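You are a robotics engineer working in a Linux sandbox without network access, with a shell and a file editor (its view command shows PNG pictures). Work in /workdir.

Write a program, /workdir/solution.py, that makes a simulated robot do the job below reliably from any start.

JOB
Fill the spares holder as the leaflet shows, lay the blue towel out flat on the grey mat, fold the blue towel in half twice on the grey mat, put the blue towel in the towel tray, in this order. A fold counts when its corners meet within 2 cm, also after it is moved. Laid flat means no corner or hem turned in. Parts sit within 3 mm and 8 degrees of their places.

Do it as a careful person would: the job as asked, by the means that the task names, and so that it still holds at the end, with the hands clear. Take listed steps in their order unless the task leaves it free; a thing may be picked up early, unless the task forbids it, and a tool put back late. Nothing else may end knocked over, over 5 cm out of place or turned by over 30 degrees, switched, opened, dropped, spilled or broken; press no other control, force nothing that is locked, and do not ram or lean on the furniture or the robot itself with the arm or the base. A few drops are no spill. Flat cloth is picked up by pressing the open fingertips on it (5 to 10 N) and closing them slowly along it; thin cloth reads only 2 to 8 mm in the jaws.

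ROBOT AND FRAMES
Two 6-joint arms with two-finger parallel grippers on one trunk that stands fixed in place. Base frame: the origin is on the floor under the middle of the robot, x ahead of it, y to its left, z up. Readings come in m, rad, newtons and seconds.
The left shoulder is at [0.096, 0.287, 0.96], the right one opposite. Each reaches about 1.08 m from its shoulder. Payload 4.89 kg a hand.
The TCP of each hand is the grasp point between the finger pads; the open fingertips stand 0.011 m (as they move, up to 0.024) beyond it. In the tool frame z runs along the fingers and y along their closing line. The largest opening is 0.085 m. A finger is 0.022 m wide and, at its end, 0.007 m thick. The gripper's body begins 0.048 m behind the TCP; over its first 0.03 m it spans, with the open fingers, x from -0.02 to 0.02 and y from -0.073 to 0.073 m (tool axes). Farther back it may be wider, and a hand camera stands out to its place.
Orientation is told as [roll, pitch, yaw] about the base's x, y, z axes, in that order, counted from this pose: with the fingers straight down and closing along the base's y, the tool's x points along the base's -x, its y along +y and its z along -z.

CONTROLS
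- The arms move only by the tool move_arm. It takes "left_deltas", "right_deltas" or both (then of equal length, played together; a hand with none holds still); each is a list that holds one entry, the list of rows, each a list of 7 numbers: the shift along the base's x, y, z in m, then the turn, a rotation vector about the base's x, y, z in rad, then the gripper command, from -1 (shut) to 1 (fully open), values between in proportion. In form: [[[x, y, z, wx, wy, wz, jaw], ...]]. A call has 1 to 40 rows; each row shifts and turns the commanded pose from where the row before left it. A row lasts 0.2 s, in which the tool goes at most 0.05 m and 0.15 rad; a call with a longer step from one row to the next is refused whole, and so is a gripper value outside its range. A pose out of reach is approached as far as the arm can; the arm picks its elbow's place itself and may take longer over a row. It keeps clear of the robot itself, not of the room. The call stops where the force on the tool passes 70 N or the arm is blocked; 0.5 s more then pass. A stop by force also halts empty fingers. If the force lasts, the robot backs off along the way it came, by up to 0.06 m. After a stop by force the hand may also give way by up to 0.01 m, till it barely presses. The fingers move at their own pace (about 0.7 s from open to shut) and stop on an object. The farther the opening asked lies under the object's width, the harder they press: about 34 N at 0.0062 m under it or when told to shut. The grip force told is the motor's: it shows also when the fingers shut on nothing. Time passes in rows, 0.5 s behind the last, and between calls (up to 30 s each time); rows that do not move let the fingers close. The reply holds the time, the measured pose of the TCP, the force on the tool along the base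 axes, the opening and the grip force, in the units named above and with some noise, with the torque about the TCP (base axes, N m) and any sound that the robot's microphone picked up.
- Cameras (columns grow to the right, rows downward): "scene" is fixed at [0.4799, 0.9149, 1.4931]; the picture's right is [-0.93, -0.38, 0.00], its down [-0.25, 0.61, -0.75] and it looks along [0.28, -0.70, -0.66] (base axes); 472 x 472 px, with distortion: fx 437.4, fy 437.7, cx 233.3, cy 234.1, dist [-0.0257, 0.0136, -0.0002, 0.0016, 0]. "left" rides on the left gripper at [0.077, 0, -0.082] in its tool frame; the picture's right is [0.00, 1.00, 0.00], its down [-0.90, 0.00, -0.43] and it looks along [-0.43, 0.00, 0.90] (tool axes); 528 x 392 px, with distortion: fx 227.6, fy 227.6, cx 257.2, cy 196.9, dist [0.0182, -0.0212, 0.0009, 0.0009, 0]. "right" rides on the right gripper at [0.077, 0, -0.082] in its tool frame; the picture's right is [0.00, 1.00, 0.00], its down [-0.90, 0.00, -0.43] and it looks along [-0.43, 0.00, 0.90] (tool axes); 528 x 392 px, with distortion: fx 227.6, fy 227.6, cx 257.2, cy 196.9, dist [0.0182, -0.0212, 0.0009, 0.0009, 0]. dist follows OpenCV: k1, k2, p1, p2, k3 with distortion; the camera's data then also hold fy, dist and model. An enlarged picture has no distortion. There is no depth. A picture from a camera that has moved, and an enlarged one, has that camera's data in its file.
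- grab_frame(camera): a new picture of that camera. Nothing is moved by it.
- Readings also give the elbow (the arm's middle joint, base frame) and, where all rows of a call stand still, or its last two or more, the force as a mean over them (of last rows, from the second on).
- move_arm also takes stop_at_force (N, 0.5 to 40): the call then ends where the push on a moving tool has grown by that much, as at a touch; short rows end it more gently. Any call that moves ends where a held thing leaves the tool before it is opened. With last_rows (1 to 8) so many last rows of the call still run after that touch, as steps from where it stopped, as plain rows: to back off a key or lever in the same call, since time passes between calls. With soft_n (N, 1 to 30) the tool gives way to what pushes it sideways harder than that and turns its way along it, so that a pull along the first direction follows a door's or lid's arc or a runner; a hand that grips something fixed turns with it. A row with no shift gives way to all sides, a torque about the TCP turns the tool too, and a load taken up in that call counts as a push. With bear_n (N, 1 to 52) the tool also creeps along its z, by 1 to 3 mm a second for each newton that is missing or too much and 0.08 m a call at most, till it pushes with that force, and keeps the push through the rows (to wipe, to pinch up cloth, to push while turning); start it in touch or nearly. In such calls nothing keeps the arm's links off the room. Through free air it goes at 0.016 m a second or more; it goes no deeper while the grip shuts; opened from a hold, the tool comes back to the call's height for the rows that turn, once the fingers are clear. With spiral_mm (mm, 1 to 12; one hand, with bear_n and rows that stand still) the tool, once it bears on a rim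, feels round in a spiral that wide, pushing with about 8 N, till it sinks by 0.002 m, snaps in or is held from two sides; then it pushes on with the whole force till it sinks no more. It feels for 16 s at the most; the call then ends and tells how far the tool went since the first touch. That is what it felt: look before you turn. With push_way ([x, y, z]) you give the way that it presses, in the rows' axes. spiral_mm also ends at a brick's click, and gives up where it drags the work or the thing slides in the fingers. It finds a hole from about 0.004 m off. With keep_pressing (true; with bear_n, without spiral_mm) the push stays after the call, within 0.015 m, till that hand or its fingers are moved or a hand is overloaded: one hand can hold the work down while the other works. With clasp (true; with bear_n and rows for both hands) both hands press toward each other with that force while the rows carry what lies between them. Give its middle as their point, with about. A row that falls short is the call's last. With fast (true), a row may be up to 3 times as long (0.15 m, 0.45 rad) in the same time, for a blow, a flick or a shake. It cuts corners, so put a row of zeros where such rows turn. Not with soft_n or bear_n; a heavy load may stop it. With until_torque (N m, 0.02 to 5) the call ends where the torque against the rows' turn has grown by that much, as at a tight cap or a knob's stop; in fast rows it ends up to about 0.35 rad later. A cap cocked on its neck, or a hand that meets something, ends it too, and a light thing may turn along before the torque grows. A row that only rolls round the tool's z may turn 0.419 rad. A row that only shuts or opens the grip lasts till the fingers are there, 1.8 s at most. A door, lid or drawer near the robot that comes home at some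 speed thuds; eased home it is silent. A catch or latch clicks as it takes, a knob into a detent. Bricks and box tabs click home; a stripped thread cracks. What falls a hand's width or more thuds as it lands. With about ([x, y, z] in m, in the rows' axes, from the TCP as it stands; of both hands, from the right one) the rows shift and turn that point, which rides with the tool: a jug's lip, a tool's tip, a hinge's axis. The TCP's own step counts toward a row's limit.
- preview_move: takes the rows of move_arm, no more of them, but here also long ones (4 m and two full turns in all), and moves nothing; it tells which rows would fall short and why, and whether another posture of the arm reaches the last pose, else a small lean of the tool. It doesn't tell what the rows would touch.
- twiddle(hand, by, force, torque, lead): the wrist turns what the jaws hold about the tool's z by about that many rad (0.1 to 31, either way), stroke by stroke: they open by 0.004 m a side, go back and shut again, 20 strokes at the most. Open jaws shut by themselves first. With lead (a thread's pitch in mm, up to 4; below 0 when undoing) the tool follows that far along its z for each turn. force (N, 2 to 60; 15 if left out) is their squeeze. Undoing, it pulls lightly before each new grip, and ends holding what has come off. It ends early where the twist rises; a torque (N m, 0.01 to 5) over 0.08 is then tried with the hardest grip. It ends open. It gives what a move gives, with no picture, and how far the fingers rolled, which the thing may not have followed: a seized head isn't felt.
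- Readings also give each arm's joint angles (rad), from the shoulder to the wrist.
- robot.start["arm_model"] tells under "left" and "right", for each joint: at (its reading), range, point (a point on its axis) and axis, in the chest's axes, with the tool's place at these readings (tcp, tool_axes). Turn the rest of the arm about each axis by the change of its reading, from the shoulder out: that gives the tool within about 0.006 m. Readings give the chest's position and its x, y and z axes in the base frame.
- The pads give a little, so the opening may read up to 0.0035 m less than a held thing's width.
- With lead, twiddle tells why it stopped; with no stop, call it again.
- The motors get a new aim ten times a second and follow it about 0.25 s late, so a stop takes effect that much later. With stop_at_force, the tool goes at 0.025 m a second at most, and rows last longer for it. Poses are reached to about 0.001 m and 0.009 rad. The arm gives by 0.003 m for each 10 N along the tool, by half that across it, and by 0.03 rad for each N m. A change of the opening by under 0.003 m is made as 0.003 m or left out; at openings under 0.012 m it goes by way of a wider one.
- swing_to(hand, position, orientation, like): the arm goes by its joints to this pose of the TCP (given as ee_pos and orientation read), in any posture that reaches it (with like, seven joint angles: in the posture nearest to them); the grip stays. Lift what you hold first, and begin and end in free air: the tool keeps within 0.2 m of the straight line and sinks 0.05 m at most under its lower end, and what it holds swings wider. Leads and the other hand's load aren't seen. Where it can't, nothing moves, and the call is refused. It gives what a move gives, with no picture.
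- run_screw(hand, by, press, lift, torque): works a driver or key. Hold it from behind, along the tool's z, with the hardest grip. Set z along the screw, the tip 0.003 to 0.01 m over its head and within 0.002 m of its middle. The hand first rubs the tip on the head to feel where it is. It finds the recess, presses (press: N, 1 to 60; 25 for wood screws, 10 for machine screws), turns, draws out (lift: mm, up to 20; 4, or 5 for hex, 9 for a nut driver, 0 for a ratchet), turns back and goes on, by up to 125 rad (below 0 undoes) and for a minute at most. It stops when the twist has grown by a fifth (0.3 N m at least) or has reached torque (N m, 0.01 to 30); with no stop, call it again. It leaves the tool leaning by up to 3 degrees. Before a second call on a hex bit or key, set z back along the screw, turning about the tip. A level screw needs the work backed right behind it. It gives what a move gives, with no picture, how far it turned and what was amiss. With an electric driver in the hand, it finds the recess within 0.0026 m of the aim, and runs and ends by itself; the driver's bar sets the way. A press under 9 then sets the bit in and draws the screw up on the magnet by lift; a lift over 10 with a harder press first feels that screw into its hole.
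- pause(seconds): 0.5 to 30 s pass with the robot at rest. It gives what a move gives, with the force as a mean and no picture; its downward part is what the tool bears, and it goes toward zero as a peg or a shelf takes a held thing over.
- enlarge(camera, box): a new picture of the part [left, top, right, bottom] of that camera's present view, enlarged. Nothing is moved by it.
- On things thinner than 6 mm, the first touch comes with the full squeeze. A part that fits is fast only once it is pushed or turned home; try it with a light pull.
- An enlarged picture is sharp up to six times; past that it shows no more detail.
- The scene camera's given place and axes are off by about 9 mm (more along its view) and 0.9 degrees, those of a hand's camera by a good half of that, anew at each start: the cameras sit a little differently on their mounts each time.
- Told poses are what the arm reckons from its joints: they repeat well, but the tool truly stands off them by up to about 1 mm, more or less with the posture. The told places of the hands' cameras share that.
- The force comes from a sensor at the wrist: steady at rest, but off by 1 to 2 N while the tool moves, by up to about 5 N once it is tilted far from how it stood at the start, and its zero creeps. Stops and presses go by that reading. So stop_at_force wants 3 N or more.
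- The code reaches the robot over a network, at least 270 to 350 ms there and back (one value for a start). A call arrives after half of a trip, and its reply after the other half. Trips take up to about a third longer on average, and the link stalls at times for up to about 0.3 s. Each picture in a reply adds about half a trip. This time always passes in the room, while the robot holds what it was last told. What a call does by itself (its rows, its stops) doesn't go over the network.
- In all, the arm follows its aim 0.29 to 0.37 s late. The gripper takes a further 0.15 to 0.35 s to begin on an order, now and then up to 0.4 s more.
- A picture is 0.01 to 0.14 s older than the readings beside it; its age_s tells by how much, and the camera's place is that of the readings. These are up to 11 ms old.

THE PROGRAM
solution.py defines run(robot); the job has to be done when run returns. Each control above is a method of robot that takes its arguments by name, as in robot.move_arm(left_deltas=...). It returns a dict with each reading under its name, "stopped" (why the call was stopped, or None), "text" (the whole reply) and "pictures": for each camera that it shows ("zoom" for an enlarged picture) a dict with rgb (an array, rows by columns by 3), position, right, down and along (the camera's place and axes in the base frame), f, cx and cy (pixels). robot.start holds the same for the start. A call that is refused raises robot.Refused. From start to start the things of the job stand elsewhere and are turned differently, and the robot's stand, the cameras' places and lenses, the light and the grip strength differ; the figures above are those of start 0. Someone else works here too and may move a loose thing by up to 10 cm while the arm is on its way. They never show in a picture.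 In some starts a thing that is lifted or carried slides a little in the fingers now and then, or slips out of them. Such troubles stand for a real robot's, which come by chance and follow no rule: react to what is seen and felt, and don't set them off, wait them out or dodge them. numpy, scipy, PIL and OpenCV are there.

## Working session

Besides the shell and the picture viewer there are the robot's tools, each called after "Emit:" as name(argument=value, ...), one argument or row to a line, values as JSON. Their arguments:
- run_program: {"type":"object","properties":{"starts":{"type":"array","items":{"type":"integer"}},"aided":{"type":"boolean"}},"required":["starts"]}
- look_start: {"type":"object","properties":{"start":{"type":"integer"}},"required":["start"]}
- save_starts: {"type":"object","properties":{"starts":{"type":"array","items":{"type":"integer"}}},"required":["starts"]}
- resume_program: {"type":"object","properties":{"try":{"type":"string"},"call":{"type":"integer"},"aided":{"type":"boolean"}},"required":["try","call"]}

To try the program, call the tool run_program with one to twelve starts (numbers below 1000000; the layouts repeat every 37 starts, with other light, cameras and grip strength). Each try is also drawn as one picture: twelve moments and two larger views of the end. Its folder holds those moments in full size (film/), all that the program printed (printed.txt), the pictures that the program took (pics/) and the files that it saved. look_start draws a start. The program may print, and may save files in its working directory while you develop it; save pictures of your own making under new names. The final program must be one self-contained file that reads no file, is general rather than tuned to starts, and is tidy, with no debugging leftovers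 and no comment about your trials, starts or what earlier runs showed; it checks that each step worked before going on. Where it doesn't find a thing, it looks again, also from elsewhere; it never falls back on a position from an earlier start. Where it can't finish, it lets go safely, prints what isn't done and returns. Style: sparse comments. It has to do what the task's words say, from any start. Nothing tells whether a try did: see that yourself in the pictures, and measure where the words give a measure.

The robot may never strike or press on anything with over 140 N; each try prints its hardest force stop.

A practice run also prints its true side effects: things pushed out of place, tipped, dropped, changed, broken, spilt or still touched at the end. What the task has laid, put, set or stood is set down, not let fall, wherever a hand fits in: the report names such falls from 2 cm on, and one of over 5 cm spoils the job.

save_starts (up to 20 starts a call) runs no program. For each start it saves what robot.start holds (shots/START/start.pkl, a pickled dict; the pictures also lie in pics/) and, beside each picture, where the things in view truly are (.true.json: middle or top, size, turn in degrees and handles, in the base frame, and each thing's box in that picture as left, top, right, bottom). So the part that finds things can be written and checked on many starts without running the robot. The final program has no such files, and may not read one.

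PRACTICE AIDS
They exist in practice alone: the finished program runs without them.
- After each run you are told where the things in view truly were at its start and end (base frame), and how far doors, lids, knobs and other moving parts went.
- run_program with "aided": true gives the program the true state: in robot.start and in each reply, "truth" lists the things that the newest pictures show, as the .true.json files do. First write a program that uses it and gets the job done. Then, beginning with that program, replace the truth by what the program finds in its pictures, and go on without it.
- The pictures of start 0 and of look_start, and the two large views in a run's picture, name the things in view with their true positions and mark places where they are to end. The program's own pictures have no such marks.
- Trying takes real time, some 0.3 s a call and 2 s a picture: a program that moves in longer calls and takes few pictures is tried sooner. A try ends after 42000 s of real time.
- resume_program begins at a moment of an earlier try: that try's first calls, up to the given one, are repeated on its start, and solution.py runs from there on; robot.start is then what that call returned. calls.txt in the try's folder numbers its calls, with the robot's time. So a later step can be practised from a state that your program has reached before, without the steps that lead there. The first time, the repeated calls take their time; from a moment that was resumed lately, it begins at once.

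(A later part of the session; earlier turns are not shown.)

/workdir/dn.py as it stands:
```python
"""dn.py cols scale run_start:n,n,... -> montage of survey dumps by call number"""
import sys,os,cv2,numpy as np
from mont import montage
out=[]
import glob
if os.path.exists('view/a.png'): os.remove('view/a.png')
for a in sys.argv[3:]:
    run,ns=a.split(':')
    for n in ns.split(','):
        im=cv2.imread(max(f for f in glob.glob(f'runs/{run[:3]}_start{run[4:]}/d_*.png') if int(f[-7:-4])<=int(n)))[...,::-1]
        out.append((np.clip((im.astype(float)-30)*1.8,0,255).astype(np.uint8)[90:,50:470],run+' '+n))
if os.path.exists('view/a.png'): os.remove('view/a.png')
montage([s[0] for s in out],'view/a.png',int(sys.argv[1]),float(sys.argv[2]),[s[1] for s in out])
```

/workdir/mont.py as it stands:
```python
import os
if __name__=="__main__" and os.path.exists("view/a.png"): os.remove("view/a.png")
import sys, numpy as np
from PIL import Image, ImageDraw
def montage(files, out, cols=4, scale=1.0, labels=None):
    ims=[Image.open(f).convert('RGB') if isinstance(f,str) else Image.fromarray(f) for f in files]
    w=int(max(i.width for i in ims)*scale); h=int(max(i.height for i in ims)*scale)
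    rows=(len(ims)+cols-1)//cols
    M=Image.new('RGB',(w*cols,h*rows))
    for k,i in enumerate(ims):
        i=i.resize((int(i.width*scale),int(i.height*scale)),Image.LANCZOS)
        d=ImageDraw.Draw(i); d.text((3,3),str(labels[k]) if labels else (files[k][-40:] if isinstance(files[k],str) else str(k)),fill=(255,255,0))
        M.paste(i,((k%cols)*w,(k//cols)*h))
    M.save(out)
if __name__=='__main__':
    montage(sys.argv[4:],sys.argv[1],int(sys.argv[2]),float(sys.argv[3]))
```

View /workdir/view/a.png

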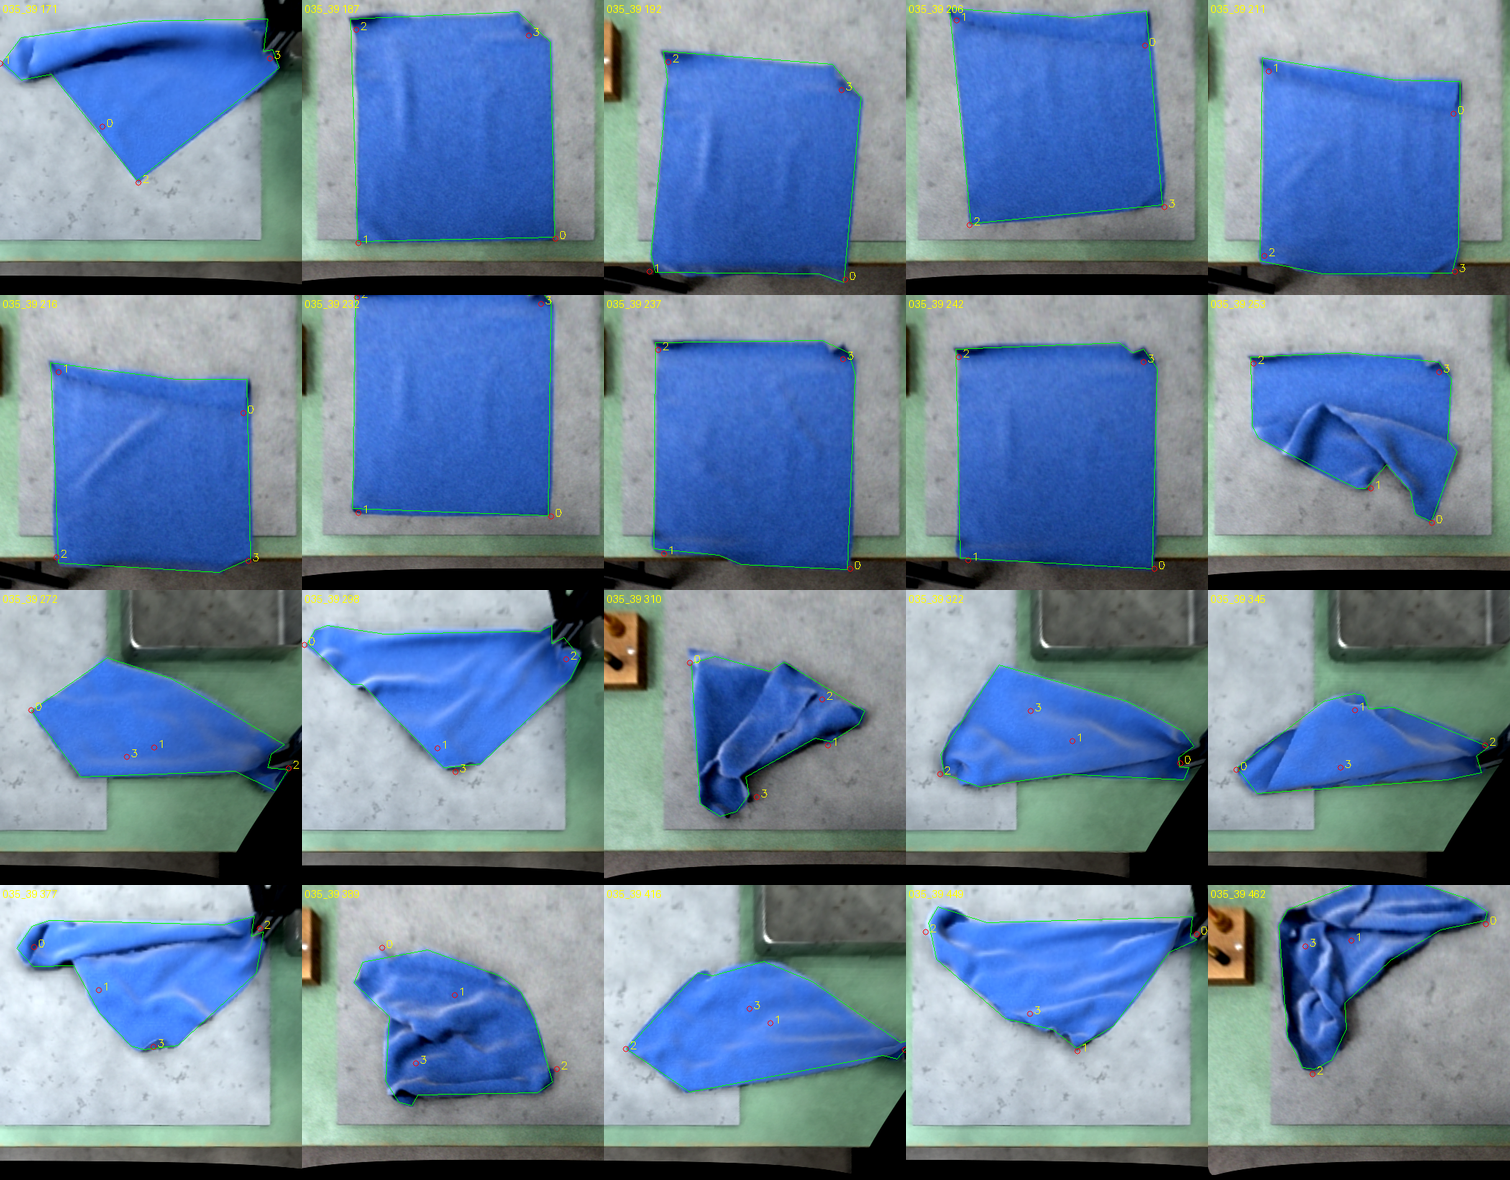

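```bash
cd /workdir; ls runs/035_start44 | grep d_ | sed 's/d_//; s/.png//' | tr '\n' ','; echo; ls runs/035_start49 | grep d_ | sed 's/d_//; s/.png//' | tr '\n' ',';  echo; ls runs/035_start43 | grep d_ | sed 's/d_//; s/.png//' | tr '\n' ','; echo; cat t_oo.py; for r in 032 033 034 035; do python3 t_oo.py $r; done | cut -c1-150 | wc
```

```text
221,233,254,267,279,305,325,343,359,384,397,408,424,440,463,485,497,509,537,550,569,590,603,609,614,633,638,643,658,664,669,683,688,693,707,726,745,757,769,795,807,819,835,851,873,891,909,934,
137,149,174,188,200,221,234,246,266,285,296,317,332,338,343,358,375,411,429,
1003,1021,1048,137,149,170,191,196,210,227,263,281,286,298,310,326,352,371,387,403,424,437,448,460,479,495,518,540,552,570,586,613,626,637,663,676,695,718,731,743,762,775,786,811,824,835,851,877,890,902,925,941,967,981,987,992,
import re,glob,sys,numpy as np
for run in sys.argv[1:]:
  for d in sorted(glob.glob(f'runs/{run}_start*'),key=lambda s:int(s.split('start')[1])):
    L=open(d+'/log.txt').read().split('\n'); o=[]
    get=lambda j:np.array(eval(re.search(r'towel (\[\[.*\]\])',L[j]).group(1)))*1000
    for i,l in enumerate(L):
        if not l.startswith('# apart'): continue
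        j=max(j for j in range(i) if L[j].startswith('# survey')); c=get(j-1); w=L[j].split()
        k=next(k for k in range(i,len(L)) if L[k].startswith(('# survey','# trouble')))
        sp=[L[m].split()[3] for m in range(i,k) if L[m].startswith('# span')]
        s0=L[max(m for m in range(j) if L[m].startswith('# span'))].split()[3]
        o.append(f"@{w[2]} r{np.argmin(c[:,1])}l{np.argmax(c[:,1])} s{float(s0)*1000:.0f} {w[4][1:4]} a{float(l.split()[3])*1000:.0f} s{float(sp[0])*1000 if sp else 0:.0f} >{L[k].split()[4][:4] if 'survey' in L[k] else 'X'}")
    print(d[5:].replace('start',''),' | '.join(o))
     38     573    2794Traceback (most recent call last):
  File "/workdir/t_oo.py", line 9, in <module>
    k=next(k for k in range(i,len(L)) if L[k].startswith(('# survey','# trouble')))
StopIteration
```

```bash
cd /workdir && sed -i "s/k=next(k for k in range(i,len(L)) if L\[k\].startswith(('# survey','# trouble')))/k=next((k for k in range(i,len(L)) if L[k].startswith(('# survey','# trouble'))),len(L)-1)/" t_oo.py; python3 t_oo.py 030 031 032 033 034 035 | tr '|' '\n' | sed -E 's/^[0-9_]+ //; s/^ //; s/@[0-9]+ //' | sort | awk '{print}' | paste - - - - ; python3 dn.py 6 0.6 035_44:254,267,305,325,485,537,550,590,603,614,633,643,658,669,683,693,707,745 035_49:149,174,188,221,234,266,285,317,332,343 035_43:424,437,540,586,613,663,676,731
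```

```text
r0l2 s291 .45 a171 s185 >0.84	r0l2 s295 .44 a162 s184 >X	r0l2 s306 .55 a179 s187 >X	r0l2 s307 .54 a168 s184 >0.82 
r0l2 s308 .47 a147 s183 >0.89 	r0l2 s310 .52 a172 s184 >0.88	r0l2 s310 .54 a164 s181 >0.61 	r0l2 s311 .31 a199 s219 >0.65 
r0l2 s311 .48 a148 s0 >X 	r0l2 s312 .42 a194 s190 >0.30 	r0l2 s312 .53 a201 s204 >0.92	r0l2 s313 .44 a183 s183 >0.39 
r0l2 s313 .51 a198 s200 >0.42 	r0l2 s315 .41 a159 s180 >0.72 	r0l2 s316 .53 a174 s192 >0.94 	r0l2 s317 .43 a145 s0 >X 
r0l2 s320 .52 a173 s185 >0.95	r0l2 s321 .54 a165 s187 >0.83	r0l2 s322 .50 a190 s196 >0.94	r0l2 s322 .57 a162 s183 >0.76 
r0l2 s325 .46 a232 s228 >0.83	r0l2 s328 .50 a208 s212 >0.37 	r0l2 s328 .61 a165 s176 >0.74	r0l2 s329 .48 a225 s227 >0.47 
r0l2 s330 .51 a179 s187 >0.70 	r0l2 s331 .45 a193 s195 >X	r0l2 s334 .49 a191 s187 >0.58 	r0l2 s335 .52 a231 s235 >0.49 
r0l2 s338 .48 a173 s186 >0.43 	r0l2 s338 .50 a229 s240 >0.83	r0l2 s346 .58 a218 s210 >0.38 	r0l2 s349 .44 a230 s234 >0.57 
r0l2 s352 .48 a242 s268 >X	r0l2 s353 .41 a201 s205 >0.46 	r0l2 s354 .55 a244 s243 >0.92	r0l2 s354 .58 a243 s249 >0.58 
r1l2 s289 .36 a84 s0 >X	r1l3 s281 .49 a194 s190 >0.48 	r1l3 s301 .56 a177 s192 >0.92	r1l3 s304 .42 a190 s188 >0.48 
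r1l3 s313 .50 a185 s194 >0.66 	r1l3 s315 .54 a185 s192 >0.99	r1l3 s316 .52 a224 s236 >0.98	r1l3 s316 .53 a229 s252 >0.78
r1l3 s316 .56 a191 s182 >0.62 	r1l3 s320 .58 a170 s196 >0.91 	r1l3 s324 .57 a188 s186 >0.94	r1l3 s327 .49 a225 s235 >0.96 
r1l3 s328 .62 a228 s232 >0.96 	r1l3 s330 .63 a240 s257 >0.91 	r1l3 s331 .52 a184 s185 >0.41 	r1l3 s346 .56 a201 s220 >0.83 
r1l3 s351 .66 a194 s204 >0.97	r1l3 s359 .65 a181 s194 >0.91 	r1l3 s367 .63 a181 s192 >0.97	r1l3 s369 .55 a240 s252 >0.97
r2l0 s286 .56 a159 s177 >0.45 	r2l0 s288 .46 a150 s0 >X 	r2l0 s292 .39 a156 s186 >0.36 	r2l0 s301 .40 a137 s0 >X 
r2l0 s301 .51 a192 s194 >0.40 	r2l0 s302 .49 a194 s211 >0.86 	r2l0 s302 .52 a152 s0 >X 	r2l0 s307 .52 a185 s204 >0.83
r2l0 s310 .45 a141 s0 >X 	r2l0 s311 .55 a144 s0 >X 	r2l0 s317 .45 a157 s179 >0.67 	r2l0 s322 .54 a182 s196 >0.79 
r2l0 s327 .48 a166 s184 >0.70	r2l0 s328 .39 a155 s186 >0.26 	r2l0 s328 .47 a185 s194 >0.35 	r2l0 s330 .39 a183 s187 >0.74 
r2l0 s332 .47 a206 s200 >0.42 	r2l0 s333 .53 a160 s0 >X 	r2l0 s337 .40 a199 s224 >0.88	r2l0 s337 .49 a204 s0 >X 
r2l0 s339 .51 a210 s230 >0.73 	r2l0 s344 .53 a194 s206 >0.90	r3l0 s333 .39 a171 s292 >0.63 	r3l1 s292 .54 a188 s211 >0.99
r3l1 s307 .52 a148 s0 >X 	r3l1 s307 .56 a190 s204 >0.97	r3l1 s307 .57 a198 s218 >0.99 	r3l1 s307 .59 a192 s210 >0.98 
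r3l1 s308 .50 a180 s183 >0.75 	r3l1 s308 .57 a193 s213 >0.97	r3l1 s308 .59 a196 s191 >0.97 	r3l1 s309 .56 a221 s224 >0.59 
r3l1 s311 .60 a189 s182 >0.85	r3l1 s312 .54 a185 s196 >0.98	r3l1 s317 .58 a198 s194 >0.92	r3l1 s318 .60 a194 s196 >0.97
r3l1 s318 .61 a204 s215 >0.96	r3l1 s320 .50 a175 s188 >0.70 	r3l1 s320 .53 a178 s196 >0.98	r3l1 s320 .54 a185 s196 >0.98
r3l1 s320 .68 a193 s186 >0.89	r3l1 s321 .37 a190 s188 >0.78	r3l1 s321 .66 a198 s202 >0.99	r3l1 s322 .47 a184 s188 >0.49 
r3l1 s323 .56 a197 s216 >0.98	r3l1 s324 .57 a190 s211 >0.98 	r3l1 s325 .53 a192 s204 >0.97	r3l1 s325 .59 a192 s196 >0.98 
r3l1 s325 .59 a192 s196 >0.99	r3l1 s328 .47 a212 s229 >0.82	r3l1 s328 .50 a165 s195 >0.97 	r3l1 s329 .55 a200 s198 >0.99
r3l1 s330 .57 a220 s223 >0.99	r3l1 s332 .56 a187 s204 >0.98 	r3l1 s334 .54 a192 s202 >0.99	r3l1 s334 .63 a195 s192 >0.98
r3l1 s336 .55 a198 s194 >0.98 	r3l1 s337 .59 a159 s186 >0.66 	r3l1 s338 .54 a189 s204 >0.99 	r3l1 s339 .40 a208 s219 >0.79 
r3l1 s340 .55 a192 s188 >0.98 	r3l1 s340 .56 a204 s200 >0.98 	r3l1 s340 .57 a196 s190 >0.96	r3l1 s340 .65 a209 s224 >0.99 
r3l1 s341 .53 a189 s203 >0.98	r3l1 s341 .54 a198 s193 >0.96 	r3l1 s341 .59 a205 s200 >0.98	r3l1 s342 .53 a191 s187 >0.97
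r3l1 s342 .53 a192 s208 >0.98	r3l1 s342 .53 a200 s195 >0.95 	r3l1 s342 .56 a192 s187 >0.92	r3l1 s342 .56 a198 s218 >0.99 
r3l1 s342 .57 a194 s206 >0.97	r3l1 s343 .55 a199 s208 >0.99	r3l1 s343 .56 a194 s204 >0.99	r3l1 s344 .53 a192 s0 >X 
r3l1 s344 .62 a196 s200 >0.99	r3l1 s345 .50 a195 s214 >0.97	r3l1 s345 .52 a189 s193 >0.98	r3l1 s345 .53 a189 s195 >0.92
r3l1 s345 .53 a192 s211 >0.99 	r3l1 s345 .55 a196 s199 >0.98	r3l1 s345 .63 a198 s215 >1.00	r3l1 s346 .54 a226 s235 >0.95
r3l1 s346 .61 a200 s204 >0.99 	r3l1 s346 .62 a174 s177 >0.81 	r3l1 s347 .54 a200 s208 >0.99	r3l1 s347 .54 a233 s234 >0.98 
r3l1 s348 .52 a192 s195 >0.98	r3l1 s348 .65 a192 s194 >0.94	r3l1 s350 .53 a198 s209 >0.99 	r3l1 s350 .55 a193 s195 >0.95 
r3l1 s351 .53 a198 s209 >0.98 	r3l1 s351 .56 a205 s0 >X 	r3l1 s352 .60 a193 s204 >0.97	r3l1 s352 .63 a191 s199 >0.95 
r3l1 s353 .53 a186 s198 >0.99 	r3l1 s355 .54 a188 s202 >0.98	r3l1 s355 .58 a182 s204 >0.79 	r3l1 s357 .53 a200 s204 >0.99 
r3l1 s358 .60 a181 s194 >0.93 	r3l1 s358 .65 a199 s203 >0.99	r3l1 s360 .54 a186 s196 >0.98	r3l1 s360 .60 a191 s209 >0.99 
r3l1 s361 .60 a240 s236 >0.94			
```

View /workdir/view/a.png

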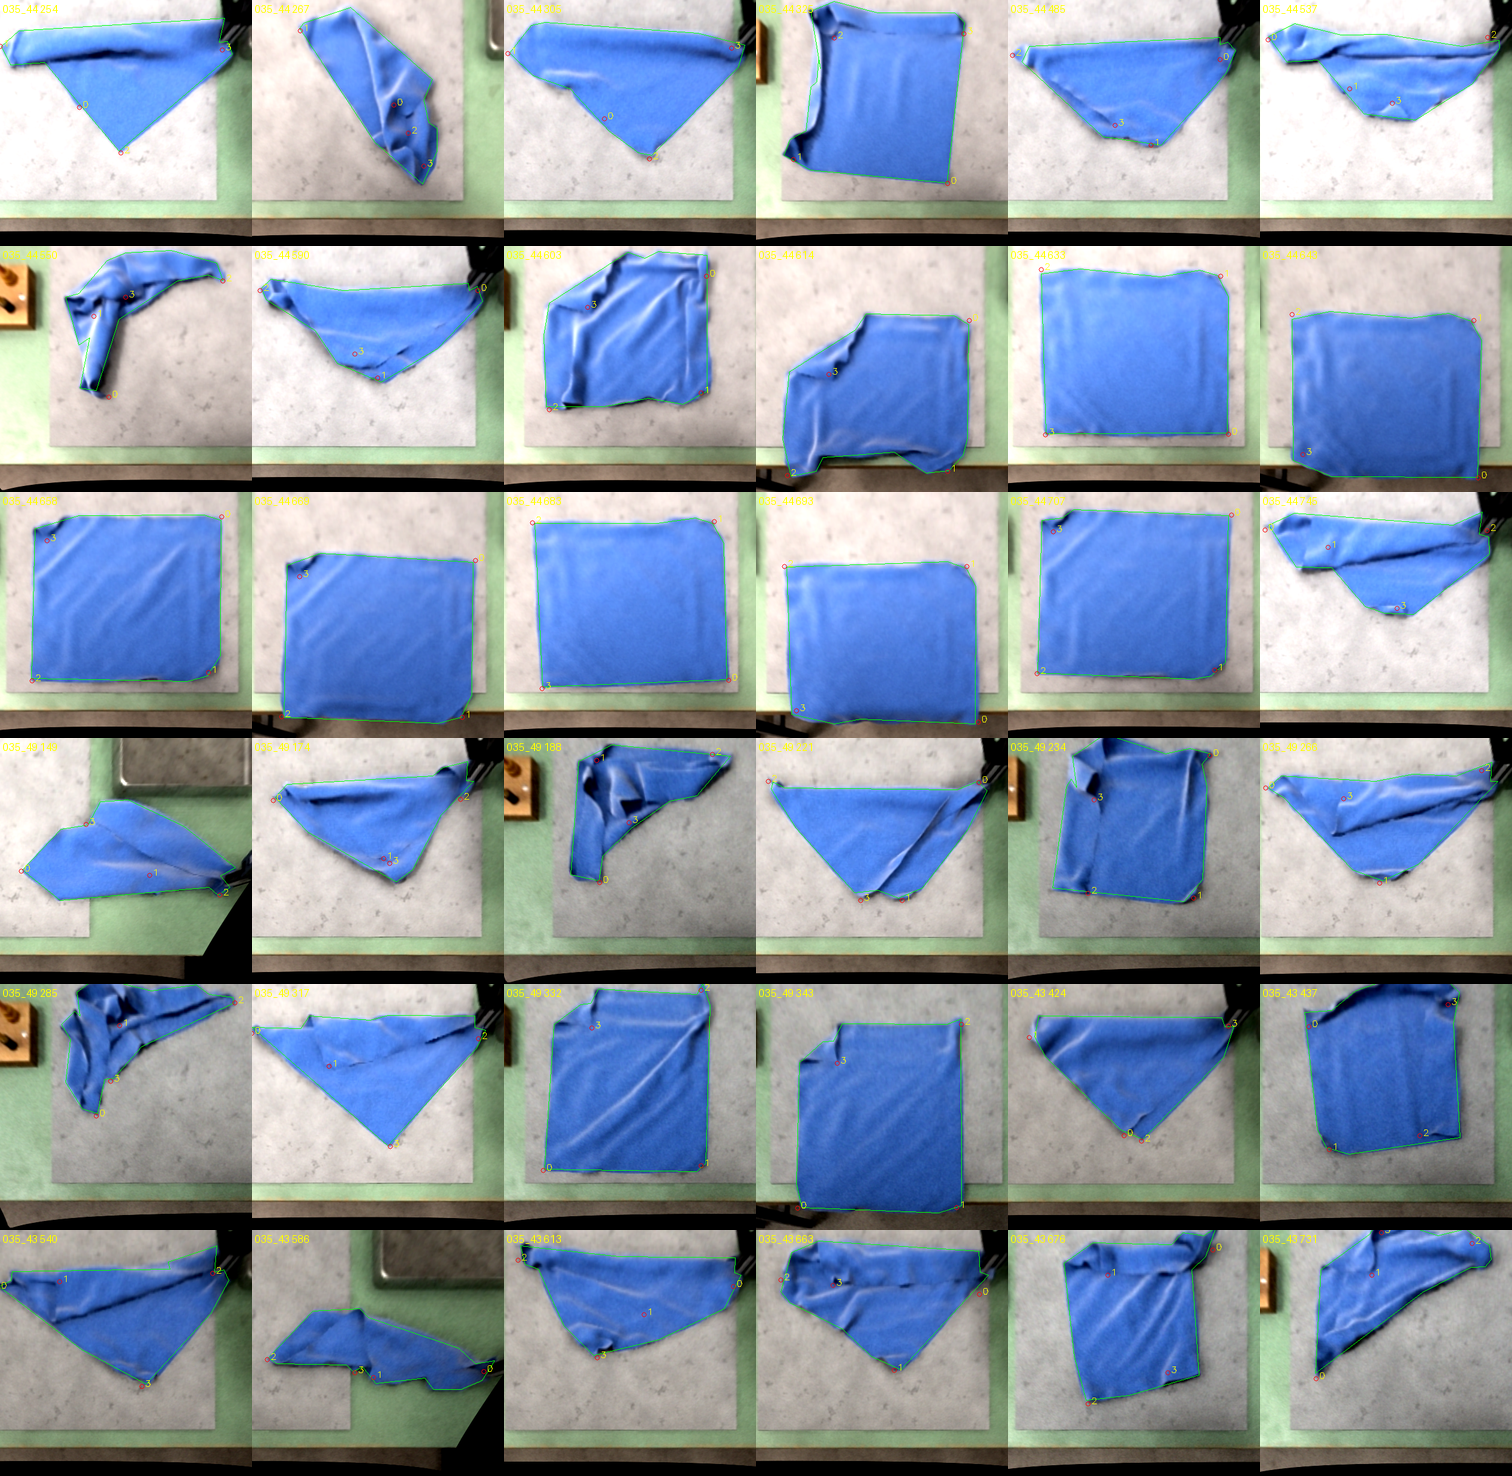

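```bash
cd /workdir; wc -l src/*
```

```text
  307 src/10_core.py
  172 src/20_sight.py
  463 src/30_parts.py
  551 src/40_cloth.py
  172 src/50_fold.py
   13 src/90_main.py
   45 src/base0.py
  105 src/dev.py
 1828 total
```

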